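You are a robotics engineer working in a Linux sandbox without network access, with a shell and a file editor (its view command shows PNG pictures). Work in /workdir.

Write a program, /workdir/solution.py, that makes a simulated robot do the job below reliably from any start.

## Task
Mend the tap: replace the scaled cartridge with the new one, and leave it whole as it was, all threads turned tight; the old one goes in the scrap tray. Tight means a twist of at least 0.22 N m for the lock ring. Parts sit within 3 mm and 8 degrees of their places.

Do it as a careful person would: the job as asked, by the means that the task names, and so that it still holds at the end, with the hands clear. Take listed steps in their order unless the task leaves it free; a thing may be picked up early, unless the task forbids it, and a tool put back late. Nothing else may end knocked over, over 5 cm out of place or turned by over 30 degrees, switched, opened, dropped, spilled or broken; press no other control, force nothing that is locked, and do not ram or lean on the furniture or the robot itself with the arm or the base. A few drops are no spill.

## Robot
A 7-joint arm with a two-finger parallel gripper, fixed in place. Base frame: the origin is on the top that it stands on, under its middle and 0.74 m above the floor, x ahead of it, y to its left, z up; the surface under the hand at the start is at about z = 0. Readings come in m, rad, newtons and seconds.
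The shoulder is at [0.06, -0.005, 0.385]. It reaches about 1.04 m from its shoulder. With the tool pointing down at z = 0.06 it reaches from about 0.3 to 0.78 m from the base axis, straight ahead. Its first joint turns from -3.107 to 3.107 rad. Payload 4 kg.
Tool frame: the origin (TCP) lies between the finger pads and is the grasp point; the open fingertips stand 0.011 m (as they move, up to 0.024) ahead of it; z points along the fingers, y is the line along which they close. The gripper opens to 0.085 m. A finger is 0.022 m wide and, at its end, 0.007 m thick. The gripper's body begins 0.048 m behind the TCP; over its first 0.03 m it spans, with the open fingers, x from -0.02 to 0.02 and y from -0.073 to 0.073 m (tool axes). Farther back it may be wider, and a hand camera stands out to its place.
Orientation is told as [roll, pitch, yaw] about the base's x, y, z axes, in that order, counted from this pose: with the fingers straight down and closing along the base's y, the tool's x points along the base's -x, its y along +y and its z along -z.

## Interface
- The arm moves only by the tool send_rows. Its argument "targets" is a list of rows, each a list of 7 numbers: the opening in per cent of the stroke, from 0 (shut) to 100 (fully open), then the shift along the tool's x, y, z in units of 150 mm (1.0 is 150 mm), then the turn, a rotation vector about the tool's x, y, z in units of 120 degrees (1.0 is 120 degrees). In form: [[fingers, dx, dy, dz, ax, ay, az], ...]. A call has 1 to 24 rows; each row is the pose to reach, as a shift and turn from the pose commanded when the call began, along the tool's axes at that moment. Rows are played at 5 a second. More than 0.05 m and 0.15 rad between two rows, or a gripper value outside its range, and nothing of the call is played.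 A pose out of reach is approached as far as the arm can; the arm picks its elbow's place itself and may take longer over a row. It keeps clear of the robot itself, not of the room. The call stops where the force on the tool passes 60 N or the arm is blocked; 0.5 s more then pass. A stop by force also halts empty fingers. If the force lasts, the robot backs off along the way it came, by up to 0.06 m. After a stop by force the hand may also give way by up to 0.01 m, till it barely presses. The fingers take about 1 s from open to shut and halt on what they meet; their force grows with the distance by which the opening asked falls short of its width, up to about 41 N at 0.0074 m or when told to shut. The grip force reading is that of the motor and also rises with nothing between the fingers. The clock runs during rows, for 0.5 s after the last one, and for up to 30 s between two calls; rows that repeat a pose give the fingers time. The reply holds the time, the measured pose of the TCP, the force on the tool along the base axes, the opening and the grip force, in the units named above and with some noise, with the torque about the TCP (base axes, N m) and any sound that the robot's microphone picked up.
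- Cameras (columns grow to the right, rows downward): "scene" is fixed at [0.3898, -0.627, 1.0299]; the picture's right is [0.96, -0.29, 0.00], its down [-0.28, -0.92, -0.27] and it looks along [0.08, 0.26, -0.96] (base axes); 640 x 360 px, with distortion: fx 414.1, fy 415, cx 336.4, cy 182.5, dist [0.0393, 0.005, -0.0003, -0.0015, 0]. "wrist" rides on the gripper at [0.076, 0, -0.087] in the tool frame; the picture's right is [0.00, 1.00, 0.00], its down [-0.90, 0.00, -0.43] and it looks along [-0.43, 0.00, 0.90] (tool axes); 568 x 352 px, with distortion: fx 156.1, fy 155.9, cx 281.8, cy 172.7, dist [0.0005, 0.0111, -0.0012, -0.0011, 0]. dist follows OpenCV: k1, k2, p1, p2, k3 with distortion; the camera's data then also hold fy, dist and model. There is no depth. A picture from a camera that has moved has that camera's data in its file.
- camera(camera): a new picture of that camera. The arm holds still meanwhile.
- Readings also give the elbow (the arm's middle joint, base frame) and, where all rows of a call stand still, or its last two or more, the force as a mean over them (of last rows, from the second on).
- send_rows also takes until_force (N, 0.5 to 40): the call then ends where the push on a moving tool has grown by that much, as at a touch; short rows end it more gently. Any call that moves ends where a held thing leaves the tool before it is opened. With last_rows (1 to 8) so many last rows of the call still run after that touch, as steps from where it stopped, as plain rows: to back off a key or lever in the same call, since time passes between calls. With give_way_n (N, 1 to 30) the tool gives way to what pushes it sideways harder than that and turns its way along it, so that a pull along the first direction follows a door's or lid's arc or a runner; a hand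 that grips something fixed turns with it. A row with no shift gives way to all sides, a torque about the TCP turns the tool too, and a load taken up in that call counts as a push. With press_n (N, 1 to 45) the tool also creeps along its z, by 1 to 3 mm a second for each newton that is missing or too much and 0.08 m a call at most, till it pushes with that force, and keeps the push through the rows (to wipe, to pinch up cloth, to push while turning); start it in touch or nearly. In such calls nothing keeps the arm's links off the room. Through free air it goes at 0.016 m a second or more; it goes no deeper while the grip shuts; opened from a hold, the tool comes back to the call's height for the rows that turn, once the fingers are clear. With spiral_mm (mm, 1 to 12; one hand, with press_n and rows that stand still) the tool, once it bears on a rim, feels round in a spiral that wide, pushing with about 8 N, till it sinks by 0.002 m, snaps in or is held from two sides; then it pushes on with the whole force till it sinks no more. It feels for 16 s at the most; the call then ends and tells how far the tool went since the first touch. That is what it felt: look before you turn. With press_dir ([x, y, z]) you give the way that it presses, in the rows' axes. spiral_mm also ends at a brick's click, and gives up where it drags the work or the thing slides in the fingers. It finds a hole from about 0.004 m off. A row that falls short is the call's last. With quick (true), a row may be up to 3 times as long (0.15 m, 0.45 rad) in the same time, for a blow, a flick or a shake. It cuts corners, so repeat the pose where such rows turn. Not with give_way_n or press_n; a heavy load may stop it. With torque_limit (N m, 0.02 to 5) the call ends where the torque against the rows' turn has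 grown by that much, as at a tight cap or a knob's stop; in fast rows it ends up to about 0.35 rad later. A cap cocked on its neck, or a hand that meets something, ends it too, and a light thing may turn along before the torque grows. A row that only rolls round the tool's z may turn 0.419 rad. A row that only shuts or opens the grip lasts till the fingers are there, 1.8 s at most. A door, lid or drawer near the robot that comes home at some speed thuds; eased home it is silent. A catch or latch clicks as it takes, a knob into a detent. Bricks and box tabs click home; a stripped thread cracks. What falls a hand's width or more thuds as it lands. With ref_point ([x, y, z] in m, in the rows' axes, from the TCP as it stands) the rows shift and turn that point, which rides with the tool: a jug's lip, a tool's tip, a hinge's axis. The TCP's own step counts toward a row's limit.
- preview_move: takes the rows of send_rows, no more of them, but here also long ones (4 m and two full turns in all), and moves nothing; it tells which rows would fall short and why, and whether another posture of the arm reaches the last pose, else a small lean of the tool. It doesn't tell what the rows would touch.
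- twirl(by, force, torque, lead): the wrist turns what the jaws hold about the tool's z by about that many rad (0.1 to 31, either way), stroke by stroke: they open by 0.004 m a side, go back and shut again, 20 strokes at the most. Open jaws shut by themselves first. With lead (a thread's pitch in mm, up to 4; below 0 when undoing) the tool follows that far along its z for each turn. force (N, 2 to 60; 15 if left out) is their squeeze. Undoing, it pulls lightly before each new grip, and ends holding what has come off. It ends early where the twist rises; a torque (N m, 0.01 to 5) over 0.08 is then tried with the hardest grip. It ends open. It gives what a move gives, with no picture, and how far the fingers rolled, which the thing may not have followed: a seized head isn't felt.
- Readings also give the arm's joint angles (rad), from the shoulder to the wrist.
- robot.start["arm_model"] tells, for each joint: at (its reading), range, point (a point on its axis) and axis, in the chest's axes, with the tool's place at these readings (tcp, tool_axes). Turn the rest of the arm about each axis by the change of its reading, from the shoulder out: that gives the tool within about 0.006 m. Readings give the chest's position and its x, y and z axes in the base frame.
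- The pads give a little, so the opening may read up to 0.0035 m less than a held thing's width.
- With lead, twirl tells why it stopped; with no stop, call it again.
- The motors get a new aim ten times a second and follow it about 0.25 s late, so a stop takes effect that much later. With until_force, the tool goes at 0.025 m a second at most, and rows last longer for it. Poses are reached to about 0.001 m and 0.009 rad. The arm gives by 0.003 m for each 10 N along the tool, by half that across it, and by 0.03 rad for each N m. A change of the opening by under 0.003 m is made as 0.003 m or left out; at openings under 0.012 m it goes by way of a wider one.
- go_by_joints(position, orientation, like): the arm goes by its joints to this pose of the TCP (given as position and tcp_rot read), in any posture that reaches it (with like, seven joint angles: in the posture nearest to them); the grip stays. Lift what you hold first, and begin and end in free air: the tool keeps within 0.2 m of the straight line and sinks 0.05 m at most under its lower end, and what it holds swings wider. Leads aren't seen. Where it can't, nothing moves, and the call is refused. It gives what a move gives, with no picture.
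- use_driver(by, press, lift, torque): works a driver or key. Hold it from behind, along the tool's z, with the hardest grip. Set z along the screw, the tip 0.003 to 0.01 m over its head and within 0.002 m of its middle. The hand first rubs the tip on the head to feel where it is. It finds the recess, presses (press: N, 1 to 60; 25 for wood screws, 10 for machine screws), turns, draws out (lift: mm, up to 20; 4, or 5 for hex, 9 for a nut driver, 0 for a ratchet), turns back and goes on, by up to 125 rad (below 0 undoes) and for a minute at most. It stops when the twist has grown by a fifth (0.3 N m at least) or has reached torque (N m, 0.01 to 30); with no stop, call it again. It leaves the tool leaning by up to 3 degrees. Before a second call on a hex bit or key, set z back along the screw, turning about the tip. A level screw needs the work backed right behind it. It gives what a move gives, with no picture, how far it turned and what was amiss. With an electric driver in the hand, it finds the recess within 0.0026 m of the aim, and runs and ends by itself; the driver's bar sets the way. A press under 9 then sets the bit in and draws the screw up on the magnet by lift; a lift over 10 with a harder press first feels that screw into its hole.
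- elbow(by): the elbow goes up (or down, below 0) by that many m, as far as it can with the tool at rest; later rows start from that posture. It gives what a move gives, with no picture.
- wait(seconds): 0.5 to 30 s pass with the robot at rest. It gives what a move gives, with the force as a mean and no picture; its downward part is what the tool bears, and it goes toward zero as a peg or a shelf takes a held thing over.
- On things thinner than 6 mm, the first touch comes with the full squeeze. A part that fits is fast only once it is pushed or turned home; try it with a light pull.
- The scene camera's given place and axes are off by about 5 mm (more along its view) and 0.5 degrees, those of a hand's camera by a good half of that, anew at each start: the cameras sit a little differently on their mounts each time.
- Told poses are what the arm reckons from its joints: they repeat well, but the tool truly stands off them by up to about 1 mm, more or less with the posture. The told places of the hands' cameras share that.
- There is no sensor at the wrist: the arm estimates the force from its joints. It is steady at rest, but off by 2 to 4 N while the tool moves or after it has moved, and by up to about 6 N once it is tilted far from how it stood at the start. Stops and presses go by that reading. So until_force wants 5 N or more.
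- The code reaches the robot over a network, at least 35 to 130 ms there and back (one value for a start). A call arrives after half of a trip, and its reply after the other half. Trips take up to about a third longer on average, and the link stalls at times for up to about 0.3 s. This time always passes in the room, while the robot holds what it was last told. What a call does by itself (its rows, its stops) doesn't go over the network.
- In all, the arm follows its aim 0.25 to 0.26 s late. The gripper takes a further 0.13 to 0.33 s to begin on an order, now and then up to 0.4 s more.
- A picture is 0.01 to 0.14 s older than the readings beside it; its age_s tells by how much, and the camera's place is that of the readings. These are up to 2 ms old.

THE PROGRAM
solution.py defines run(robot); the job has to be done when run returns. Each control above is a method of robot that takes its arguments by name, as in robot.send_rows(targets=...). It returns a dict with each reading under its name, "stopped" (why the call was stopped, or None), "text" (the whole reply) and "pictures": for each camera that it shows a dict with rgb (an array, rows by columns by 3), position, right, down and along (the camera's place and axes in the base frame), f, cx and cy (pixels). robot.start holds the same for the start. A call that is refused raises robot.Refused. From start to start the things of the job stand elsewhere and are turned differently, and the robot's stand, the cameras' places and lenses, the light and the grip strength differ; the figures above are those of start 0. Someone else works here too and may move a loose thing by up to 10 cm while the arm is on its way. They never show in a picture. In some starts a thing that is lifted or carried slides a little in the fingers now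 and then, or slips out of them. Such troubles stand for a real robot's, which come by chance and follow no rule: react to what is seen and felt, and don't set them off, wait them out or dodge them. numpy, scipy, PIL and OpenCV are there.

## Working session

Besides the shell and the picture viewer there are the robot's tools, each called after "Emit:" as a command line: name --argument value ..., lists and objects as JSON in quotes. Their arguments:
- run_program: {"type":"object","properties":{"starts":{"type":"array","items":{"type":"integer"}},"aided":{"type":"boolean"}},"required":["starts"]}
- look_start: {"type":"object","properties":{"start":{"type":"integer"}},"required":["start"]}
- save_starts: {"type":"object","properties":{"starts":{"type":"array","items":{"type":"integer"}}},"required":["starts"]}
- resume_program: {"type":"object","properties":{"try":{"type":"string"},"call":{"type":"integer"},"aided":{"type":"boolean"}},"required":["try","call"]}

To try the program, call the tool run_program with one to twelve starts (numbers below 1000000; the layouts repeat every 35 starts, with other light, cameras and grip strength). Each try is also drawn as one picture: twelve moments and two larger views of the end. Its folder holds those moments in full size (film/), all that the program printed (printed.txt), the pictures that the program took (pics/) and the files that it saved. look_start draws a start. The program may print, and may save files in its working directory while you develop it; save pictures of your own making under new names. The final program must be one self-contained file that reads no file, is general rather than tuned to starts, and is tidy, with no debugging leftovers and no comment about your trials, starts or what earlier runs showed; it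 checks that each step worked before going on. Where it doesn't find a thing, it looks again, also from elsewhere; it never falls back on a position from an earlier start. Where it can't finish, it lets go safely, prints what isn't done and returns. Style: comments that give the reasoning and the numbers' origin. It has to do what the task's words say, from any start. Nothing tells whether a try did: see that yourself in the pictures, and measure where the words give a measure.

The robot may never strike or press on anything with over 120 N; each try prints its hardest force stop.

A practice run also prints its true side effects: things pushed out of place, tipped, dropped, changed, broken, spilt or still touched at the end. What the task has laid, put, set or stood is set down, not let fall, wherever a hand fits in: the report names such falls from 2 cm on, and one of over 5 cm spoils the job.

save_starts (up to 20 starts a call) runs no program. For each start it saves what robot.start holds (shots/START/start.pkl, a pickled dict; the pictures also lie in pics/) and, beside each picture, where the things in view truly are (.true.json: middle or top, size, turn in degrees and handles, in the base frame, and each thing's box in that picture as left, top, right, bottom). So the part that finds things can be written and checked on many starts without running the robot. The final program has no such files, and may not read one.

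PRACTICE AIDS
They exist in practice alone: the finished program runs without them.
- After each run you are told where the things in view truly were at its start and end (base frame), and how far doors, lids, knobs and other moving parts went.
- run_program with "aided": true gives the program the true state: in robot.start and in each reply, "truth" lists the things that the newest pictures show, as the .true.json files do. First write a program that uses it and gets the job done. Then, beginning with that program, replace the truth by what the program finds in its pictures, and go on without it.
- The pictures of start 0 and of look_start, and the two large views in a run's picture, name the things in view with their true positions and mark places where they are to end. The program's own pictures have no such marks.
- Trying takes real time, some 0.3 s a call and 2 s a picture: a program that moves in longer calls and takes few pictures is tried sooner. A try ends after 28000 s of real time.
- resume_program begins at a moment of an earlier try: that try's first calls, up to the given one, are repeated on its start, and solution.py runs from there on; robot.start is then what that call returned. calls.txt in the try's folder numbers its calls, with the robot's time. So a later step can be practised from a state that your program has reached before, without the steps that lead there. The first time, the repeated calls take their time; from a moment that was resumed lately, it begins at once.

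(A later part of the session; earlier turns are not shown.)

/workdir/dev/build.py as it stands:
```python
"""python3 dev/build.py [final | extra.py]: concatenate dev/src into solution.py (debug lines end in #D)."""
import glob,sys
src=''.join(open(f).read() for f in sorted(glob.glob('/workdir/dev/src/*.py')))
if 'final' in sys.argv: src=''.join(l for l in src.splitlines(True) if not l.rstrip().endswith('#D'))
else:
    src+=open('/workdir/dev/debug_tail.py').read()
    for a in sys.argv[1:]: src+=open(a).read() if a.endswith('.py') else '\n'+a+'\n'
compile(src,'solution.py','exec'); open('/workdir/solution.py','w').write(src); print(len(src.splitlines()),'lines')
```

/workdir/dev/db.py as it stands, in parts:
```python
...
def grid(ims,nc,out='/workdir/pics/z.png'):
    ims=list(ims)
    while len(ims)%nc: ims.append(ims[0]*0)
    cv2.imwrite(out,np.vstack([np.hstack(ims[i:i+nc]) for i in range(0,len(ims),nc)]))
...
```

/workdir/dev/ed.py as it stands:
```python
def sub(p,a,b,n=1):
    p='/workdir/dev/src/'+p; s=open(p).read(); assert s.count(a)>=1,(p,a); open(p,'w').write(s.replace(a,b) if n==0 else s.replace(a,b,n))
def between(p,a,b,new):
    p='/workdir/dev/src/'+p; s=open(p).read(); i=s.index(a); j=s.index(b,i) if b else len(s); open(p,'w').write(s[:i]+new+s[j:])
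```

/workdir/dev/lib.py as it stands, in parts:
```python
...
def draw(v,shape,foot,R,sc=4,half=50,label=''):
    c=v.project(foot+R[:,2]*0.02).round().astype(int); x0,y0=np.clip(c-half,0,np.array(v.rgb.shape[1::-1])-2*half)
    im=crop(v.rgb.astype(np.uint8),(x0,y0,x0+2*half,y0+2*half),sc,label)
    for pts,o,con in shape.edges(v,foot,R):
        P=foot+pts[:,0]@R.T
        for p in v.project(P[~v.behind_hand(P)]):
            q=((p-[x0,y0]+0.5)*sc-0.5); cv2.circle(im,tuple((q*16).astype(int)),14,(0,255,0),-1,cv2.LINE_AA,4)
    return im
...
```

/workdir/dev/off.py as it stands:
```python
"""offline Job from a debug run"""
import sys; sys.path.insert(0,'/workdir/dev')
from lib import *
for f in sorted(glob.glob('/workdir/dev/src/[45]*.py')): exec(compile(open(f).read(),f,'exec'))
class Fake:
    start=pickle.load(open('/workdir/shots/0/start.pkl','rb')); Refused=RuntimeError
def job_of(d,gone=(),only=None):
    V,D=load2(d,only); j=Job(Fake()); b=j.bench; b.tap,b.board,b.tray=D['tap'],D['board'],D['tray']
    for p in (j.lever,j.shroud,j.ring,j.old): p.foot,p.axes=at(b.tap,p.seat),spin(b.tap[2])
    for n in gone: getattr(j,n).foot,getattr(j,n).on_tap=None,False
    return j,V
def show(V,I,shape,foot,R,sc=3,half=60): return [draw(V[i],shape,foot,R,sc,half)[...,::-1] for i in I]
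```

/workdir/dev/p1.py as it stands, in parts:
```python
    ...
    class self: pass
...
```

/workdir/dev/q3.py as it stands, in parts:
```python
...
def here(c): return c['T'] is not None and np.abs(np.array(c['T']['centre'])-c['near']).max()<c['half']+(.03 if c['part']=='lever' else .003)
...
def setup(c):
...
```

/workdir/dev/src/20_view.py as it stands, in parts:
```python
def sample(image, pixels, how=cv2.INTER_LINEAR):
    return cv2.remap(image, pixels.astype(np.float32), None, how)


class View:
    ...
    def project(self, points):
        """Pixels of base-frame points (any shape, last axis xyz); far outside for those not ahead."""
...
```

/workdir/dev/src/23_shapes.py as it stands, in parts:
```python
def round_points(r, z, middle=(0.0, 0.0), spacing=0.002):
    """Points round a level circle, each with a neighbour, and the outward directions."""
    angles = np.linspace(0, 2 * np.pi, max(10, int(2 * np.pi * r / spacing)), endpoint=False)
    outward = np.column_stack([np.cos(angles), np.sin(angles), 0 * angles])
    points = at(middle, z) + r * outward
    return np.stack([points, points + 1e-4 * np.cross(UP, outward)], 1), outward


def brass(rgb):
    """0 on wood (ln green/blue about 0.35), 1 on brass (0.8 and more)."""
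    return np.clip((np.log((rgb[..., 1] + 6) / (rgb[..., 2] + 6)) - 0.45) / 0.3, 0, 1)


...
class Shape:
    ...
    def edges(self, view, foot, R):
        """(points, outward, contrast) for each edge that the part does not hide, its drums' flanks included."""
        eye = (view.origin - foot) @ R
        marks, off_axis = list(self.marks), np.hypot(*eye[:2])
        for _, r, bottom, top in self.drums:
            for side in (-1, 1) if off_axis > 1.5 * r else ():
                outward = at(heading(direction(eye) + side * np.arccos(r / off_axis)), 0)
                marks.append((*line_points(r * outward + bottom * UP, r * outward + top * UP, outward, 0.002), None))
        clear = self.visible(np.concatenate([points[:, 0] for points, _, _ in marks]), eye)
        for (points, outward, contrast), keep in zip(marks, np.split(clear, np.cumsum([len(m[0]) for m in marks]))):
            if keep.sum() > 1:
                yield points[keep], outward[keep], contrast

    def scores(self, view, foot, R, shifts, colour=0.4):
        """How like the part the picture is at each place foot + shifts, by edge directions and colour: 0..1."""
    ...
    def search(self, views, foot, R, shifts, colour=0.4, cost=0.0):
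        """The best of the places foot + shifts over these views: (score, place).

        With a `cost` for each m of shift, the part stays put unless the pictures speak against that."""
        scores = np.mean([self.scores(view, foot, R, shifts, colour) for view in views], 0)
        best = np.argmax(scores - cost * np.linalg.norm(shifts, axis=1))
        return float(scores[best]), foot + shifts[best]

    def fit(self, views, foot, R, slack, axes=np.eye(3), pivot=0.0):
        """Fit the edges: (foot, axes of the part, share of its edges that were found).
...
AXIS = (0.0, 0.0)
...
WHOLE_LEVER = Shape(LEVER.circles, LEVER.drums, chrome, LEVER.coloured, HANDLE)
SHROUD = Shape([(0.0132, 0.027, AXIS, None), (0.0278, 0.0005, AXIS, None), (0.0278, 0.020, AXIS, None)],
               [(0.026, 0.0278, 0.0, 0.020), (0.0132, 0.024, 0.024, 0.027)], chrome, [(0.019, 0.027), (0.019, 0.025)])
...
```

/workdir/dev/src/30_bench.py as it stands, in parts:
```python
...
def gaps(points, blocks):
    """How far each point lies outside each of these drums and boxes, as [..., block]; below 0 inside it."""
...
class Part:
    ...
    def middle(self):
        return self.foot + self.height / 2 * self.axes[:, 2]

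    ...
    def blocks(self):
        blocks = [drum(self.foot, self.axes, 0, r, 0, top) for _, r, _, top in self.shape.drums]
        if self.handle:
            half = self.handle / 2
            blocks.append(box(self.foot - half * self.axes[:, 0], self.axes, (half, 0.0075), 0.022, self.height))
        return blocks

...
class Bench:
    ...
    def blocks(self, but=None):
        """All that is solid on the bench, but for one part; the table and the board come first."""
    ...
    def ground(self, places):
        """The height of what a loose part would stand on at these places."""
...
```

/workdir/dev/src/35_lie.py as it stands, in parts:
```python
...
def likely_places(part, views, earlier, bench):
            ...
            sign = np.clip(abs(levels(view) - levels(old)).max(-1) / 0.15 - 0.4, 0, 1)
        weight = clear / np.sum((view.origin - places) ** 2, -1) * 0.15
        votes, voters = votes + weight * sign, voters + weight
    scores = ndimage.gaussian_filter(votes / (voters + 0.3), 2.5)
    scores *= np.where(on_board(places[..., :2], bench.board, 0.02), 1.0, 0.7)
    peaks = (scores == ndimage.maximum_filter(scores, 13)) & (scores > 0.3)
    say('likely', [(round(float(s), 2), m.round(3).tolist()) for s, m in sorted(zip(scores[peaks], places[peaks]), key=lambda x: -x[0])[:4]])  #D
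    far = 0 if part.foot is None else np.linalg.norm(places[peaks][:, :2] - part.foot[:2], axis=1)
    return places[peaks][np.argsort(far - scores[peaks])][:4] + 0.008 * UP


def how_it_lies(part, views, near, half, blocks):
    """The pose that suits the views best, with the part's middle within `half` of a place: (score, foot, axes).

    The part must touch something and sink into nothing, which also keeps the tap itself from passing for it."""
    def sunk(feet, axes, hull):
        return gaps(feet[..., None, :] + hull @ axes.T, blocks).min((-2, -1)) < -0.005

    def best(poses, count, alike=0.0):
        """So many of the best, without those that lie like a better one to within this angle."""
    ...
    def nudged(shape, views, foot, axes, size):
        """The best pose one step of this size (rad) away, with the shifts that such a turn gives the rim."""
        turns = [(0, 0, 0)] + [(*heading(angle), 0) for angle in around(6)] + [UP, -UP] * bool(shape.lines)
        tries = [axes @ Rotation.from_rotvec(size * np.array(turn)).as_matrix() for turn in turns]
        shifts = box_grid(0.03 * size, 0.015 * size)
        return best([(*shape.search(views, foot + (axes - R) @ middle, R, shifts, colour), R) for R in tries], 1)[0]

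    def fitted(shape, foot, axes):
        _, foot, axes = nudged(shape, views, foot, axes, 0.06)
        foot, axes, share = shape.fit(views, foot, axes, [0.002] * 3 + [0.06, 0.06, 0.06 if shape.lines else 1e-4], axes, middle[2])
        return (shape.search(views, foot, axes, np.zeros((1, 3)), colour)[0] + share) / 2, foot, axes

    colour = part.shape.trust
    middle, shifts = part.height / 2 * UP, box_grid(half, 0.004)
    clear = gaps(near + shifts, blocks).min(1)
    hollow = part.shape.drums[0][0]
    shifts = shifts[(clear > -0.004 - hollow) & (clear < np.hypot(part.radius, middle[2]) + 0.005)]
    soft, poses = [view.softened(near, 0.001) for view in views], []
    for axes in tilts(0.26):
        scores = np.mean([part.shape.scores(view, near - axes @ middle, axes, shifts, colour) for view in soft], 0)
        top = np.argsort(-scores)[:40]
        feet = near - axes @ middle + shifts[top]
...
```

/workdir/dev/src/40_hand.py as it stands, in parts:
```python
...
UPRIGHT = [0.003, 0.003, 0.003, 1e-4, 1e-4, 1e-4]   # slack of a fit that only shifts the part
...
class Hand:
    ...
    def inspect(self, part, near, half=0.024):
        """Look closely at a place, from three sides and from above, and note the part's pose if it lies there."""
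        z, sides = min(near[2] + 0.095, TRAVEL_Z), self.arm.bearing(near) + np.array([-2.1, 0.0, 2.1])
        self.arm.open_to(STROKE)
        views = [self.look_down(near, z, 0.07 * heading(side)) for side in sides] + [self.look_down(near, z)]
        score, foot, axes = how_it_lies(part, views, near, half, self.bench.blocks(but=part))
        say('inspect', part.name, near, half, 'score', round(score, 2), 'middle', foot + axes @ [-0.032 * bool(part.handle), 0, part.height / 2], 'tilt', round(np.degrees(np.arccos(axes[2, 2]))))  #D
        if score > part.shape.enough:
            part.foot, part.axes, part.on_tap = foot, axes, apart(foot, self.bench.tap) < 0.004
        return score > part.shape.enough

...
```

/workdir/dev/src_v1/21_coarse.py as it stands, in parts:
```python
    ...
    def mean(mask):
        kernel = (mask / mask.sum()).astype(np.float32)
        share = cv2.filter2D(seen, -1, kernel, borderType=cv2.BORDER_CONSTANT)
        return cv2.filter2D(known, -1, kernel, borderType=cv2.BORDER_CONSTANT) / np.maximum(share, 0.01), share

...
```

Emit:
run_program --starts '[7,3]' --aided true

```text
start 7: the program ran to its end; ended at 1712 s after 1093 calls; force stops 0; side effects: none; picture: runs/033_start7/film.png
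truly, at the start (base frame, m): mixer tap middle [0.521, -0.047, 0.083], turned 37.0 degrees; cartridge middle [0.678, 0.034, 0.043], turned -150.0 degrees; dome shroud middle [0.545, -0.029, 0.158], turned 37.0 degrees; tap lever middle [0.519, -0.048, 0.188], turned 37.0 degrees; scrap tray top [0.765, 0.257, 0.013], turned 45.0 degrees; mixer tap leaflet middle [0.365, 0.343, 0.133], turned 48.0 degrees
truly, at the end (base frame, m): mixer tap middle [0.521, -0.046, 0.083], turned 37.0 degrees; cartridge middle [0.678, 0.034, 0.043], turned -150.0 degrees; lock ring middle [0.545, -0.028, 0.155], turned 36.0 degrees; dome shroud middle [0.217, -0.32, 0.013], turned -111.0 degrees; tap lever middle [0.599, 0.166, 0.024], turned 0.0 degrees; scaled cartridge middle [0.546, -0.03, 0.157], turned 37.0 degrees; scrap tray top [0.765, 0.257, 0.013], turned 45.0 degrees; wax tin middle [0.025, -0.357, 0.01], turned 45.0 degrees
expt: the shroud is nowhere to be seen
expt: the shroud is nowhere to be seen
expt: the shroud is nowhere to be seen
expt: the shroud is nowhere to be seen
the shroud does not come away
the shroud does not come away
expt: the shroud is nowhere to be seen
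expt: the shroud is nowhere to be seen
the shroud does not come away
expt: the shroud is nowhere to be seen
the shroud slipped out of the fingers
the shroud slipped out of the fingers
the shroud does not come away
expt: the shroud is nowhere to be seen
Not done: expt.

start 3: the program ran to its end; ended at 1147 s after 693 calls; force stops 0; side effects: none; picture: runs/033_start3/film.png
truly, at the start (base frame, m): mixer tap middle [-0.009, -0.493, 0.083], turned -53.0 degrees; cartridge middle [0.146, -0.63, 0.043], turned 35.0 degrees; dome shroud middle [0.009, -0.518, 0.158], turned -53.0 degrees; tap lever middle [-0.01, -0.492, 0.188], turned -53.0 degrees; scrap tray top [0.242, -0.736, 0.013], turned -44.0 degrees; mixer tap kit board middle [-0.001, -0.527, 0.005], turned -44.0 degrees; mixer tap leaflet middle [0.177, -0.3, 0.133], turned -42.0 degrees
truly, at the end (base frame, m): mixer tap middle [-0.009, -0.494, 0.083], turned -53.0 degrees; cartridge middle [0.146, -0.63, 0.043], turned 35.0 degrees; lock ring middle [0.009, -0.518, 0.155], turned -53.0 degrees; dome shroud middle [-0.342, -0.34, 0.022], turned -92.0 degrees; tap lever middle [-0.162, -0.291, 0.024], turned -134.0 degrees; scaled cartridge middle [0.008, -0.518, 0.157], turned -53.0 degrees; scrap tray top [0.242, -0.736, 0.013], turned -44.0 degrees
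RESULT 1.6 92.0 89
RESULT 1.57 89.8 94
RESULT 1.6 91.4 89
RESULT 1.63 93.3 89
the fingers missed the shroud
RESULT 1.585 180.0 178
RESULT 1.6 91.7 89
RESULT 1.615 92.4 89
RESULT 1.55 89.0 177
The tap is mended, and the scaled cartridge stands in the tray.
```

```bash
cd /workdir && V=1 W=200 python3 dev/sum3.py runs/033_start7 | grep -v "swing\|wrist flip" | head -60; grep -n -B8 -A3 "missed" runs/033_start3/log.txt | cut -c1-200
```

```text
== 7
140 #22 INJECT shroud 0.281 [0.394, -0.200, 0.248] 0.0
159 #26 insp shroud s0.44 t172 | true [0.217, -0.32, 0.013] t180 e456
192 #32 likely [(0.75, [0.486, -0.116, 0.068]), (0.69, [0.581, 0.152, 0.023]), (0.67, [0.25, -0.299, 0.014]), (0.49, [0.211, -0.321, 0.014])]
211 #36 insp shroud s0.33 t107 | true [0.217, -0.32, 0.013] t180 e357
243 #40 insp shroud s0.4 t38 | true [0.217, -0.32, 0.013] t180 e13
266 #44 insp shroud s0.38 t93 | true [0.217, -0.32, 0.013] t180 e595
301 #48 insp shroud s0.42 t35 | true [0.217, -0.32, 0.013] t180 e13
301 #48 <the shroud is nowhere to be seen>
322 #52 insp shroud s0.4 t20 | true [0.217, -0.32, 0.013] t180 e464
353 #58 likely [(0.71, [0.586, 0.152, 0.023]), (0.63, [0.489, -0.113, 0.068]), (0.61, [0.253, -0.302, 0.014]), (0.49, [0.211, -0.321, 0.014])]
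370 #62 insp shroud s0.36 t107 | true [0.217, -0.32, 0.013] t180 e369
403 #66 insp shroud s0.36 t109 | true [0.217, -0.32, 0.013] t180 e40
426 #70 insp shroud s0.35 t96 | true [0.217, -0.32, 0.013] t180 e599
461 #74 insp shroud s0.44 t8 | true [0.217, -0.32, 0.013] t180 e1
461 #74 <the shroud is nowhere to be seen>
482 #78 insp shroud s0.44 t171 | true [0.217, -0.32, 0.013] t180 e456
512 #84 likely [(0.74, [0.489, -0.108, 0.068]), (0.74, [0.581, 0.152, 0.023]), (0.61, [0.282, -0.251, 0.023]), (0.58, [0.214, -0.205, 0.023])]
531 #88 insp shroud s0.37 t105 | true [0.217, -0.32, 0.013] t180 e382
555 #92 insp shroud s0.28 t80 | true [0.217, -0.32, 0.013] t180 e72
572 #96 insp shroud s0.31 t75 | true [0.217, -0.32, 0.013] t180 e145
588 #100 insp shroud s0.33 t102 | true [0.217, -0.32, 0.013] t180 e69
588 #100 <the shroud is nowhere to be seen>
609 #104 insp shroud s0.42 t19 | true [0.217, -0.32, 0.013] t180 e464
640 #110 likely [(0.75, [0.489, -0.113, 0.068]), (0.71, [0.586, 0.152, 0.023]), (0.55, [0.25, -0.299, 0.014]), (0.49, [0.211, -0.321, 0.014])]
657 #114 insp shroud s0.36 t107 | true [0.217, -0.32, 0.013] t180 e366
690 #118 insp shroud s0.39 t33 | true [0.217, -0.32, 0.013] t180 e12
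713 #122 insp shroud s0.36 t94 | true [0.217, -0.32, 0.013] t180 e600
748 #126 insp shroud s0.44 t9 | true [0.217, -0.32, 0.013] t180 e1
748 #126 <the shroud is nowhere to be seen>
768 #130 insp shroud s0.5 t1 | true [0.217, -0.32, 0.013] t180 e458
816 #136 <PRINT the shroud does not come away>
831 #140 insp shroud s0.46 t2 | true [0.217, -0.32, 0.013] t180 e459
848 #144 insp shroud s0.48 t1 | true [0.217, -0.32, 0.013] t180 e459
848 #144 pick_up shroud w0.056 l-0.51 r-0.02 wi0.09 room 0.011
867 #144 away [0. 0. 1.] False [0.13 1.07 0.03 0.]
870 #144 <PRINT the shroud does not come away>
883 #148 insp shroud s0.46 t4 | true [0.217, -0.32, 0.013] t180 e458
900 #152 insp shroud s0.43 t21 | true [0.217, -0.32, 0.013] t180 e464
930 #158 likely [(0.72, [0.586, 0.152, 0.023]), (0.68, [0.492, -0.111, 0.068]), (0.52, [0.276, -0.251, 0.023]), (0.5, [0.262, -0.197, 0.023])]
947 #162 insp shroud s0.38 t107 | true [0.217, -0.32, 0.013] t180 e371
967 #166 insp shroud s0.35 t89 | true [0.217, -0.32, 0.013] t180 e593
990 #170 insp shroud s0.36 t85 | true [0.217, -0.32, 0.013] t180 e348
1015 #174 insp shroud s0.32 t97 | true [0.217, -0.32, 0.013] t180 e291
1015 #174 <the shroud is nowhere to be seen>
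1035 #178 insp shroud s0.47 t3 | true [0.217, -0.32, 0.013] t180 e458
1064 #184 likely [(0.83, [0.486, -0.111, 0.068]), (0.74, [0.581, 0.152, 0.023]), (0.48, [0.208, -0.319, 0.014]), (0.47, [0.25, -0.299, 0.014])]
1083 #188 insp shroud s0.36 t106 | true [0.217, -0.32, 0.013] t180 e372
1102 #192 insp shroud s0.37 t92 | true [0.217, -0.32, 0.013] t180 e595
1130 #196 insp shroud s0.37 t75 | true [0.217, -0.32, 0.013] t180 e364
1151 #200 insp shroud s0.33 t90 | true [0.217, -0.32, 0.013] t180 e446
1151 #200 <the shroud is nowhere to be seen>
1170 #204 insp shroud s0.48 t2 | true [0.217, -0.32, 0.013] t180 e458
1218 #210 <PRINT the shroud does not come away>
1233 #214 insp shroud s0.46 t2 | true [0.217, -0.32, 0.013] t180 e458
1251 #218 insp shroud s0.43 t160 | true [0.217, -0.32, 0.013] t180 e458
1281 #224 likely [(0.73, [0.581, 0.152, 0.023]), (0.67, [0.486, -0.111, 0.068]), (0.58, [0.25, -0.299, 0.014]), (0.5, [0.211, -0.321, 0.014])]
1300 #228 insp shroud s0.36 t105 | true [0.217, -0.32, 0.013] t180 e370
1321 #232 insp shroud s0.36 t91 | true [0.217, -0.32, 0.013] t180 e597
1348 #236 insp shroud s0.33 t80 | true [0.217, -0.32, 0.013] t180 e368
126-774 #86 park shroud [-0.3297 -0.3496  0.0415] lean 1.18 winding -1.5 room 0.039
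127-787 #86 leaned [-1.4  1.7  1.2  1.2 -0.3  1.1 -1.9] [0.1239, -0.4101, 0.3169]
128-790 #86 stand shroud True 1.6
129-802 #86 swing [-1.3  1.3  1.3  1.3 -0.   1.4 -1.6] [-2.3  0.5  0.1  1.5 -0.   1.2  0. ]
130-806 #87       truth dome shroud [-0.317, -0.358, 0.022] -105.0 180
131-813 #90 inspect shroud [-0.3371 -0.343   0.0381] 0.024 score 0.64 middle [-0.316  -0.3575  0.0227] tilt 180
132-813 #90 pick_up shroud width 0.056 lean -0.39 roll 0.0 winding 0.41 room 0.0782
133-828 #90 grip shroud 0.0052 39.1
134:831 #90 PRINT the fingers missed the shroud
135-837 #91       truth dome shroud [-0.288, -0.371, 0.022] -112.0 180
136-845 #94 inspect shroud [-0.316  -0.3575  0.0227] 0.024 score 0.66 middle [-0.2873 -0.3705  0.0219] tilt 178
137-845 #94 PRINT RESULT 1.585 180.0 178
```

View /workdir/runs/033_start7/film.png

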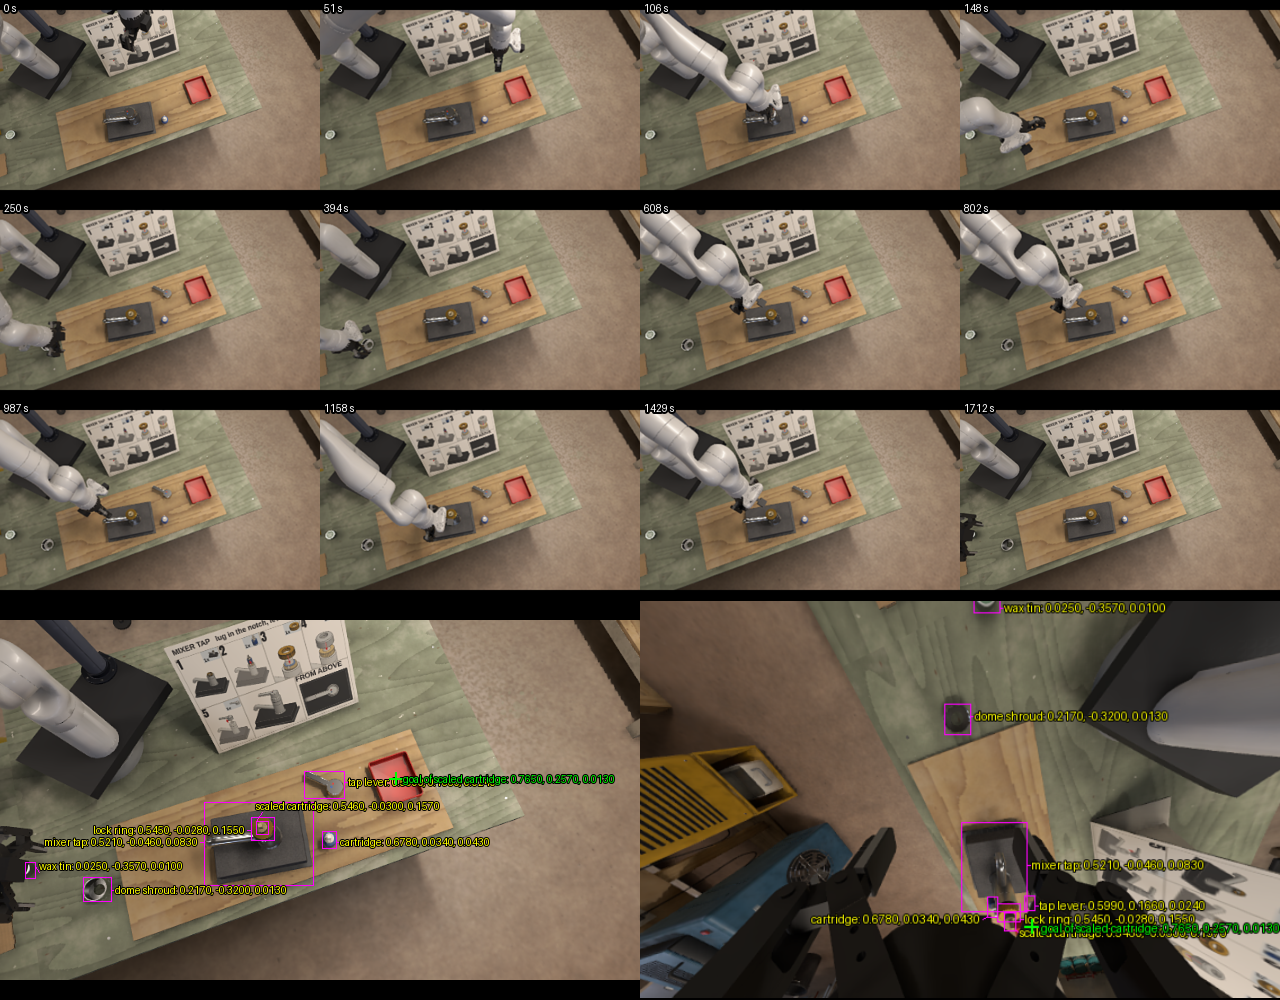

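```bash
cd /workdir && python3 dev/cases.py >/dev/null && cat > dev/q4.py <<'E'
exec(open('/workdir/dev/q3.py').read().split("if __name__")[0])
ims=[]
for run,n in (('033_start7',26),('033_start7',40),('033_start7',48),('033_start3',90),('032_start7',32)):
    c=[c for c in C if c['run']==run and c['n']==n]
    if not c: continue
    c=c[0]; j,part,views=setup(c)
    s,f,R=how_it_lies(part,views,c['near'],c['half'],j.bench.blocks(but=part)); print(run,n,s,f,R[:,2])
    if n!=26:
        f,R=np.array(c['T']['centre'])+[0,0,.0135],np.diag([1.,-1,-1]); f,R,sh=SHROUD.fit(views,f,R,UPRIGHT); print('  true pose',SHROUD.search(views,f,R,np.zeros((1,3)),0)[0],sh,f)
    ims+=[draw(v,part.shape,f,R,3,45) for v in views]
grid(ims,4)
E
OMP_NUM_THREADS=1 python3 dev/q4.py
```

```text
033_start7 26 0.4394074583925852 [ 0.544 -0.031  0.155] [ 0.071  0.117 -0.991]
033_start7 40 0.40046350030029343 [ 0.215 -0.321  0.014] [0.466 0.408 0.785]
  true pose 0.47358477115631104 0.5915279878971256 [ 0.217 -0.32   0.026]
033_start7 48 0.42043058988247206 [ 0.219 -0.321  0.014] [-0.576 -0.005  0.817]
  true pose 0.4300747513771057 0.46875 [ 0.216 -0.321  0.023]
033_start3 90 0.6367852775268374 [-0.316 -0.357  0.036] [-0.002 -0.005 -1.   ]
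  true pose 0.5903910398483276 0.5190839694656488 [-0.316 -0.358  0.032]
032_start7 32 0.6865013360977172 [ 0.351 -0.142  0.036] [ 0.003  0.015 -1.   ]
  true pose 0.6211588382720947 0.7546875 [ 0.351 -0.142  0.036]
```

View /workdir/pics/z.png

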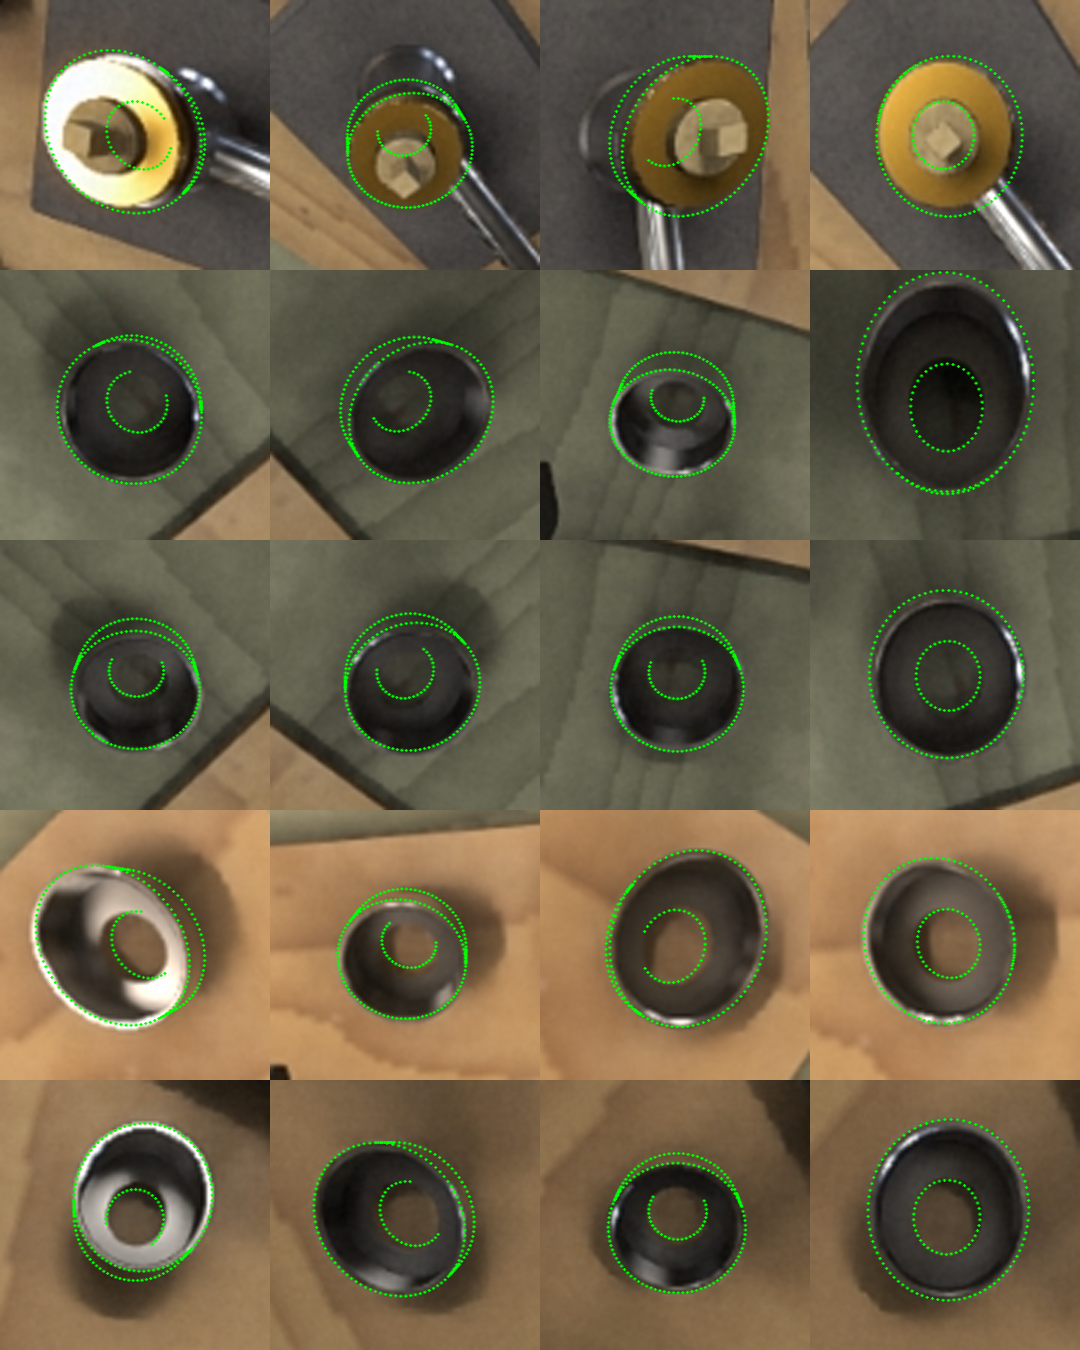

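```bash
cd /workdir && cat > dev/q4.py <<'E'
exec(open('/workdir/dev/q3.py').read().split("if __name__")[0])
ims=[]
S=[c for c in C if c['part']=='shroud' and here(c) and 60<c['T']['tilt']<120]
print([(c['run'],c['n']) for c in S])
for c in S[:3]:
    j,part,views=setup(c)
    s,f,R=how_it_lies(part,views,c['near'],c['half'],j.bench.blocks(but=part)); print(s,f,R[:,2],c['T'])
    ims+=[draw(v,part.shape,f,R,4,40) for v in views]
    # flat view through the axis, from the view that is most square to it
    v=min(views,key=lambda v:abs((v.origin-f-R[:,2]*.012)@R[:,2])/np.linalg.norm(v.origin-f))
grid(ims,4)
E
OMP_NUM_THREADS=1 python3 dev/q4.py
```

```text
[('032_start7', 64), ('033_start3', 40), ('033_start3', 48), ('033_start3', 106)]
0.6580702344866565 [ 0.369 -0.305  0.036] [0.7   0.713 0.033] {'name': 'dome shroud', 'centre': [0.379, -0.296, 0.037], 'size': [0.055, 0.055, 0.026], 'yaw': -45.0, 'tilt': 90, 'foot_top_z': [0.002, 0.072]}
0.5826186979843291 [-0.224 -0.383  0.036] [-0.668 -0.744  0.023] {'name': 'dome shroud', 'centre': [-0.233, -0.393, 0.037], 'size': [0.055, 0.055, 0.026], 'yaw': 137.0, 'tilt': 90, 'foot_top_z': [0.002, 0.072]}
0.5510615385151483 [-0.331 -0.349  0.036] [-0.716  0.698  0.02 ] {'name': 'dome shroud', 'centre': [-0.342, -0.34, 0.037], 'size': [0.055, 0.055, 0.026], 'yaw': 46.0, 'tilt': 90, 'foot_top_z': [-0.001, 0.075]}
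```

View /workdir/pics/z.png

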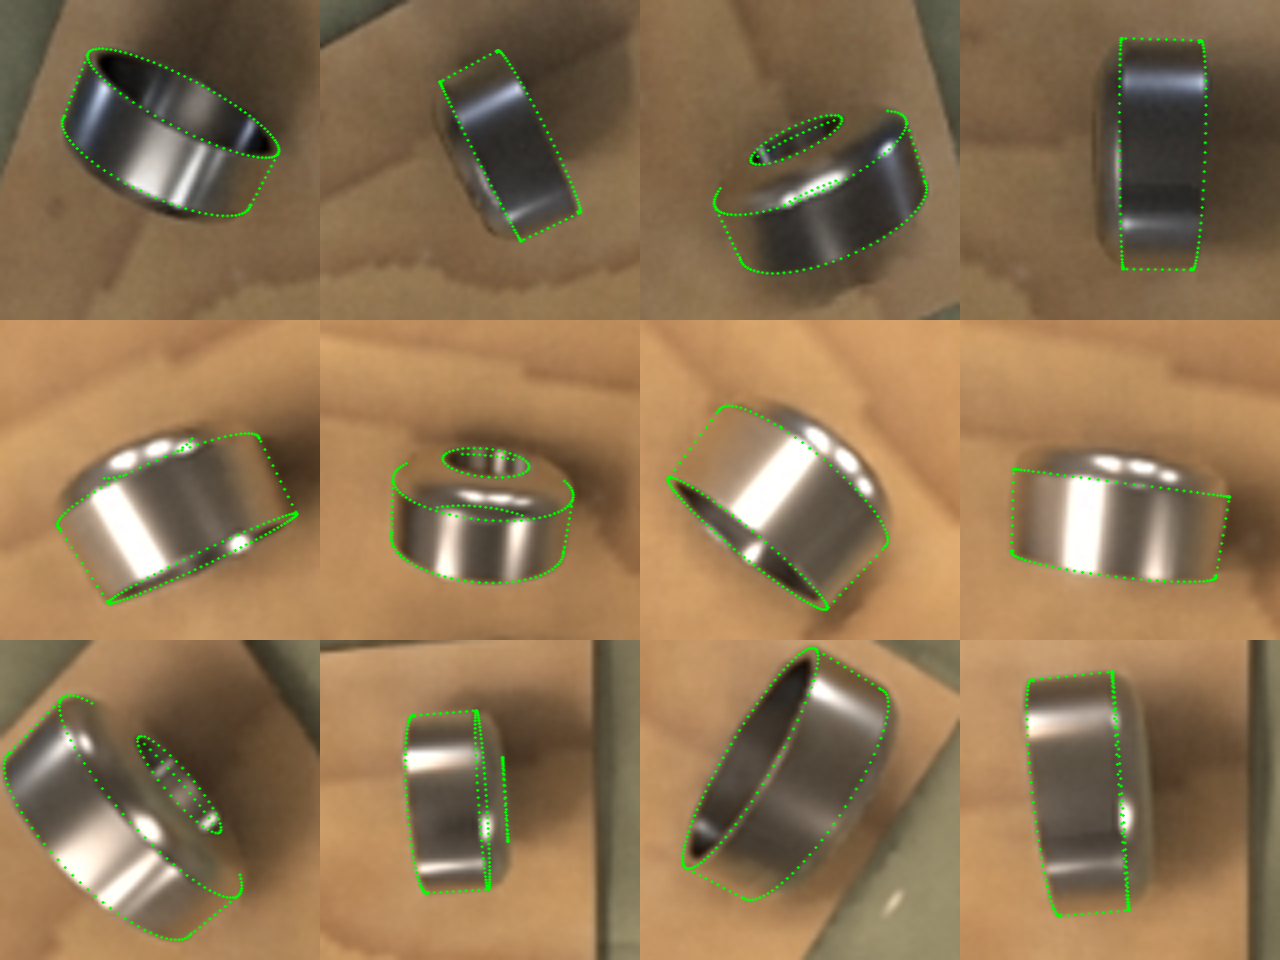

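```bash
cd /workdir && cp -r dev/src dev/src_v2a && (OMP_NUM_THREADS=1 python3 dev/q3.py shroud > /tmp/shroud_before.txt; awk '{print $1,$2,$4,$6,$7,$11}' /tmp/shroud_before.txt | column -c 200)
```

```text
bash: column: command not found
```

```bash
cd /workdir && cat > dev/brief.sh <<'E'
awk '{printf "%s#%s T%s g%s %s %s/%s | ", substr($1,2,2) substr($1,10), $2,$4,$6,$7,$11,$15} NR%4==0{print ""} END{print ""}' $1
E
sh dev/brief.sh /tmp/shroud_before.txt
python3 - <<'E'
exec(open('/workdir/dev/ed.py').read())
sub('23_shapes.py','(0.0278, 0.020, AXIS, None)],','(0.0278, 0.020, AXIS, None),\n                (0.0255, 0.0, AXIS, None)],')
between('35_lie.py','    def fitted(shape','    colour = part','''    def fitted(shape, foot, axes):
        _, foot, axes = nudged(shape, views, foot, axes, 0.06)
        foot, axes, share = shape.fit(views, foot, axes, [0.002] * 3 + [0.06, 0.06, 0.06 if shape.lines else 1e-4], axes, middle[2])
        return (shape.search(views, foot, axes, np.zeros((1, 3)), colour)[0] + share) / 2 - doubt(foot, axes), foot, axes

    def doubt(foot, axes):
        """Against a pose: that it leans with only level ground to bear it, or that chrome would look like brass."""
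        leaning = min(abs(axes[2, 2]), np.sqrt(max(1 - axes[2, 2] ** 2, 0))) > 0.15 and not part.handle
        propped = gaps(foot + part.hull @ axes.T, blocks).min(0)[2:].min() < 0.005 or np.ptp(bench.ground(foot + part.hull @ axes.T)) > 0
        pixels = [view.project(foot + part.shape.inner @ axes.T)[None] for view in views]
        golden = np.mean([sample(view.tinted(brass), spots) for view, spots in zip(views, pixels)])
        return 0.1 * (leaning and not propped) + 0.25 * golden * (part.shape.tint is chrome)

''')
sub('35_lie.py','def how_it_lies(part, views, near, half, blocks):','def how_it_lies(part, views, near, half, bench):')
sub('35_lie.py','    colour = part.shape.trust\n','    colour, blocks = part.shape.trust, bench.blocks(but=part)\n')
sub('40_hand.py','near, half, self.bench.blocks(but=part))','near, half, self.bench)')
E
sed -i 's/j.bench.blocks(but=part))/j.bench)/' dev/q3.py dev/q4.py
OMP_NUM_THREADS=1 python3 dev/q3.py shroud > /tmp/shroud_after.txt; sh dev/brief.sh /tmp/shroud_after.txt
```

```text
281#26 T0 g1 e1 0.65/0.00 | 283#23 T0 g2 e1 0.59/0.00 | 283#30 T0 g0 e0 0.69/0.00 | 321#76 T0 g2 e1 0.63/0.00 | 
3212#32 T0 g2 e1 0.73/0.00 | 3214#90 T0 g0 e2 0.76/0.00 | 3215#32 T180 g179 e1 0.67/0.00 | 3219#32 T0 g1 e0 0.69/0.00 | 
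3219#42 T0 g1 e0 0.66/0.00 | 323#26 T0 g5 e3 0.58/0.00 | 327#32 T180 g179 e1 0.69/0.00 | 327#42 T180 g179 e1 0.67/0.00 | 
327#46 T-1 g176 e0 0.60/0.00 | 327#64 T90 g88 e0 0.66/0.33 | 327#74 T0 g1 e1 0.70/0.46 | 328#26 T0 g2 e3 0.58/0.00 | 
333#26 T-1 g2 e0 0.50/0.00 | 333#36 T0 g1 e1 0.66/0.00 | 333#40 T90 g89 e1 0.58/0.34 | 333#44 T180 g178 e1 0.62/0.00 | 
333#48 T90 g89 e1 0.55/0.34 | 333#52 T180 g179 e1 0.64/0.00 | 333#60 T-1 g72 e0 0.23/0.19 | 333#64 T-1 g1 e0 0.48/0.00 | 
333#74 T180 g179 e1 0.60/0.00 | 333#82 T180 g180 e1 0.61/0.00 | 333#90 T180 g180 e1 0.64/0.00 | 333#94 T-1 g178 e0 0.66/0.00 | 
333#106 T90 g89 e0 0.53/0.32 | 333#114 T-1 g177 e0 0.63/0.00 | 337#26 T-1 g172 e0 0.44/0.00 | 337#36 T-1 g107 e0 0.36/0.00 | 
337#40 T-1 g38 e0 0.40/0.37 | 337#44 T-1 g93 e0 0.38/0.28 | 337#48 T180 g35 e13 0.42/0.00 | 337#62 T-1 g107 e0 0.35/0.00 | 
337#70 T-1 g92 e0 0.34/0.00 | 337#92 T-1 g80 e0 0.28/0.18 | 337#96 T-1 g75 e0 0.31/0.30 | 337#100 T-1 g102 e0 0.33/0.00 | 
337#170 T-1 g85 e0 0.36/0.00 | 337#174 T-1 g97 e0 0.31/0.00 | 337#196 T-1 g75 e0 0.37/0.00 | 337#200 T-1 g90 e0 0.33/0.00 | 
337#214 T-1 g1 e0 0.47/0.38 | 
281#26 T0 g1 e1 0.65/0.00 | 283#23 T0 g3 e1 0.58/0.00 | 283#30 T0 g0 e0 0.68/0.00 | 321#76 T0 g0 e1 0.61/0.00 | 
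3212#32 T0 g1 e1 0.71/0.00 | 3214#90 T0 g0 e2 0.75/0.00 | 3215#32 T180 g178 e1 0.70/0.00 | 3219#32 T0 g1 e0 0.65/0.43 | 
3219#42 T0 g1 e0 0.64/0.00 | 323#26 T0 g2 e1 0.57/0.00 | 327#32 T180 g179 e1 0.71/0.00 | 327#42 T180 g179 e1 0.70/0.00 | 
327#46 T-1 g176 e0 0.67/0.00 | 327#64 T90 g88 e0 0.64/0.24 | 327#74 T0 g1 e1 0.69/0.00 | 328#26 T0 g4 e2 0.57/0.00 | 
333#26 T-1 g176 e0 0.34/0.00 | 333#36 T0 g0 e1 0.66/0.00 | 333#40 T90 g89 e1 0.59/0.24 | 333#44 T180 g178 e1 0.65/0.00 | 
333#48 T90 g89 e1 0.56/0.23 | 333#52 T180 g177 e2 0.68/0.00 | 333#60 T-1 g90 e0 0.18/0.11 | 333#64 T-1 g161 e0 0.37/0.00 | 
333#74 T180 g178 e2 0.63/0.00 | 333#82 T180 g177 e2 0.64/0.00 | 333#90 T180 g176 e2 0.65/0.00 | 333#94 T-1 g178 e0 0.68/0.00 | 
333#106 T90 g89 e0 0.57/0.23 | 333#114 T-1 g176 e0 0.64/0.00 | 337#26 T-1 g5 e0 0.25/0.00 | 337#36 T-1 g106 e0 0.42/0.41 | 
337#40 T-1 g109 e0 0.42/0.29 | 337#44 T-1 g98 e0 0.38/0.00 | 337#48 T180 g178 e3 0.56/0.00 | 337#62 T-1 g107 e0 0.44/0.37 | 
337#70 T-1 g90 e0 0.38/0.00 | 337#92 T-1 g98 e0 0.31/0.22 | 337#96 T-1 g94 e0 0.36/0.32 | 337#100 T-1 g102 e0 0.39/0.00 | 
337#170 T-1 g91 e0 0.43/0.00 | 337#174 T-1 g96 e0 0.34/0.00 | 337#196 T-1 g96 e0 0.42/0.00 | 337#200 T-1 g96 e0 0.35/0.00 | 
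337#214 T-1 g37 e0 0.31/0.27 | 
```

```bash
cd /workdir && python3 - <<'E'
exec(open('/workdir/dev/ed.py').read())
sub('23_shapes.py','(0.0278, 0.020, AXIS, None),\n                (0.0255, 0.0, AXIS, None)],','(0.0278, 0.020, AXIS, None)],')
sub('23_shapes.py','''        marks, off_axis = list(self.marks), np.hypot(*eye[:2])
''','''        marks, off_axis, bore = list(self.marks), np.hypot(*eye[:2]), self.drums[0][0]
        if bore and eye[2] < -0.3 * off_axis:      # from below its mouth shows, at a flat angle only as a second rim
            marks.append((*round_points(bore - 0.0004, 0.0), None))
''')
E
(OMP_NUM_THREADS=1 python3 dev/q3.py shroud > /tmp/shroud_after.txt &  OMP_NUM_THREADS=1 python3 dev/q3.py lock > /tmp/lock_after.txt; wait); sh dev/brief.sh /tmp/shroud_after.txt; sh dev/brief.sh /tmp/lock_after.txt
```

```text
281#26 T0 g1 e1 0.65/0.00 | 283#23 T0 g2 e1 0.59/0.00 | 283#30 T0 g0 e0 0.69/0.00 | 321#76 T0 g2 e1 0.63/0.00 | 
3212#32 T0 g2 e1 0.73/0.00 | 3214#90 T0 g0 e2 0.76/0.00 | 3215#32 T180 g178 e1 0.70/0.00 | 3219#32 T0 g1 e0 0.69/0.00 | 
3219#42 T0 g1 e0 0.66/0.00 | 323#26 T0 g5 e3 0.58/0.00 | 327#32 T180 g179 e1 0.70/0.00 | 327#42 T180 g179 e1 0.69/0.00 | 
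327#46 T-1 g176 e0 0.66/0.00 | 327#64 T90 g88 e0 0.66/0.24 | 327#74 T0 g1 e1 0.70/0.36 | 328#26 T0 g2 e3 0.58/0.00 | 
333#26 T-1 g176 e0 0.34/0.00 | 333#36 T0 g1 e1 0.66/0.00 | 333#40 T90 g89 e1 0.58/0.24 | 333#44 T180 g178 e1 0.64/0.00 | 
333#48 T90 g89 e1 0.55/0.22 | 333#52 T180 g177 e2 0.66/0.00 | 333#60 T-1 g85 e0 0.14/0.13 | 333#64 T-1 g161 e0 0.37/0.00 | 
333#74 T180 g179 e2 0.62/0.00 | 333#82 T180 g178 e2 0.63/0.00 | 333#90 T180 g176 e2 0.65/0.00 | 333#94 T-1 g178 e0 0.68/0.00 | 
333#106 T90 g89 e0 0.53/0.22 | 333#114 T-1 g176 e0 0.63/0.00 | 337#26 T-1 g22 e0 0.21/0.00 | 337#36 T-1 g107 e0 0.36/0.00 | 
337#40 T-1 g109 e0 0.36/0.30 | 337#44 T-1 g93 e0 0.38/0.00 | 337#48 T180 g179 e3 0.56/0.00 | 337#62 T-1 g107 e0 0.37/0.00 | 
337#70 T-1 g93 e0 0.38/0.00 | 337#92 T-1 g80 e0 0.28/0.18 | 337#96 T-1 g87 e0 0.31/0.27 | 337#100 T-1 g102 e0 0.32/0.00 | 
337#170 T-1 g85 e0 0.36/0.00 | 337#174 T-1 g83 e0 0.31/0.00 | 337#196 T-1 g75 e0 0.37/0.00 | 337#200 T-1 g99 e0 0.33/0.00 | 
337#214 T-1 g38 e0 0.33/0.31 | 
281#49 T0 g2 e1 0.81/0.00 | 282#46 T0 g1 e1 0.74/0.00 | 283#53 T0 g3 e1 0.84/0.00 | 287#47 T0 g1 e1 0.84/0.42 | 
2910#37 T0 g2 e0 0.76/0.00 | 294#42 T0 g1 e1 0.77/0.00 | 299#50 T-1 g75 e0 0.15/0.00 | 299#54 T0 g2 e1 0.81/0.00 | 
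3218#35 T0 g8 e2 0.83/0.00 | 3218#45 T165 g167 e1 0.78/0.00 | 3218#49 T180 g177 e2 0.76/0.00 | 3218#53 T90 g87 e1 0.66/0.35 | 
3218#57 T180 g176 e2 0.75/0.00 | 3218#65 T180 g179 e1 0.72/0.00 | 3218#69 T180 g179 e1 0.76/0.00 | 3218#87 T180 g176 e1 0.72/0.00 | 
3218#95 T180 g179 e1 0.75/0.00 | 3218#99 T90 g90 e2 0.66/0.37 | 3218#103 T180 g178 e2 0.74/0.00 | 3218#137 T90 g91 e2 0.67/0.35 | 
3218#147 T90 g91 e2 0.72/0.35 | 3218#151 T90 g89 e1 0.74/0.35 | 3218#155 T0 g3 e2 0.84/0.45 | 328#35 T16 g16 e1 0.83/0.00 | 
328#39 T0 g1 e1 0.86/0.00 | 
```

```bash
cd /workdir && python3 - <<'E'
exec(open('/workdir/dev/ed.py').read())
sub('35_lie.py','[np.argsort(far - scores[peaks])][:4]','[np.argsort(far - scores[peaks])][:6]')
E
python3 dev/build.py; (OMP_NUM_THREADS=1 nohup python3 dev/q3.py lever > /tmp/lever_after.txt 2>&1 &) ; cat dev/sum2.py
```

```text
2065 lines
import sys,re
for d in sys.argv[1:]:
    o=[]; step=''
    for l in open(d+'/log.txt'):
        w=l.split()
        if len(w)<3 or not w[1].startswith('#'): o.append(l.strip()); continue
        t=' '.join(w[2:]); num=lambda s:[float(x) for x in re.findall(r'-?\d+\.?\d*(?:e-?\d+)?',s)]
        nm=lambda: re.search('lever|shroud|ring|new|scaled',t)[0][:3]
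        if t.startswith('!stopped'): o.append(f'STOP[{w[1]} {t[20:62]}]')
        elif t.startswith('!short'): o.append('SHORT'+w[1])
        elif t.startswith('!heard') and not re.search('pop|snap',t): o.append(t[8:].upper())
        elif t.startswith('PRINT') and 'mended' not in t: o.append('<'+t[6:].split(': ')[-1][:50]+'>')
        elif t.startswith('stand'):
            if abs(num(t)[-1])>2 or 'False' in t: o.append(f'stand {nm()} {num(t)[-1]}')
        elif t.startswith('regard'):
            n=num(t)
            if n[1]<.45 or abs(n[2])>1 or abs(n[4])>2 or abs(n[6])>1.5 or abs(n[7])>2.5: o.append(f'reg{w[1]} {nm()} sh{n[1]} x{n[2]:.1f} z{n[4]:.1f} p{n[6]:.1f} y{n[7]:.1f}')
        elif t.startswith('lower'):
            n=num(t)
            if abs(n[3])>2.5 or n[0] or n[1] or 'False' in t: o.append(f'low {nm()} ({n[0]},{n[1]}) {n[3]}')
        elif t.startswith('pointer'):
            if num(t)[0]<.35: o.append(f'pointer{w[1]} {num(t)[0]}')
        elif t.startswith('again'):
            n=num(t)
            if n[0]<.5 or max(map(abs,n[1:]))>2.5: o.append(f'again{w[1]} {nm()} {n}')
        elif t.startswith('fetch'):
            n=num(t)
            if n[1]: o.append(f'lean {nm()} {n[1]}')
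        elif t.startswith('measure'):
            n=num(t)
            if max(n[:2])<.42 or n[2]<.45 or (max(abs(n[3]),abs(n[4]))>1 and step!='shr'): o.append(f'meas{w[1]} {step} {n[:3]} {n[3]:.1f},{n[4]:.1f}')
        elif t.startswith('examine'): step=nm()
        elif t.startswith('plinth'):
            if 'None' in t or max(map(abs,num(t)[:2]))>2.5: o.append(w[1]+t[:30])
        elif t.startswith('nip'):
            n=num(t); o.append(f'nip{len(n)}:{sum(n[-3:])/3:.2f}')
        elif t.startswith('press'):
            if 'snap' not in t or abs(num(t)[0])>1.2: o.append(f'press {nm()} {num(t)[0]} {"snap" in t}')
        elif t.startswith('spot'):
            n=num(t)
            if n[3]<.56 or n[4]<.48: o.append(f'spot{w[1]} {nm()} {n[3]} {n[4]}')
        elif t.startswith('cal') and num(t)[-1]>.25: o.append('cal %.2f'%num(t)[-1])
        elif t.startswith(('glimpse','survey')) and ('None' in t or (t[0]=='s' and num(t)[-1]<.1)): o.append(t[:7]+'?')
        elif t.startswith('END'): o.append(w[0]+'s')
    print(d.split('start')[1],'|','; '.join(o)[:int(__import__('os').environ.get('W',700))])
```

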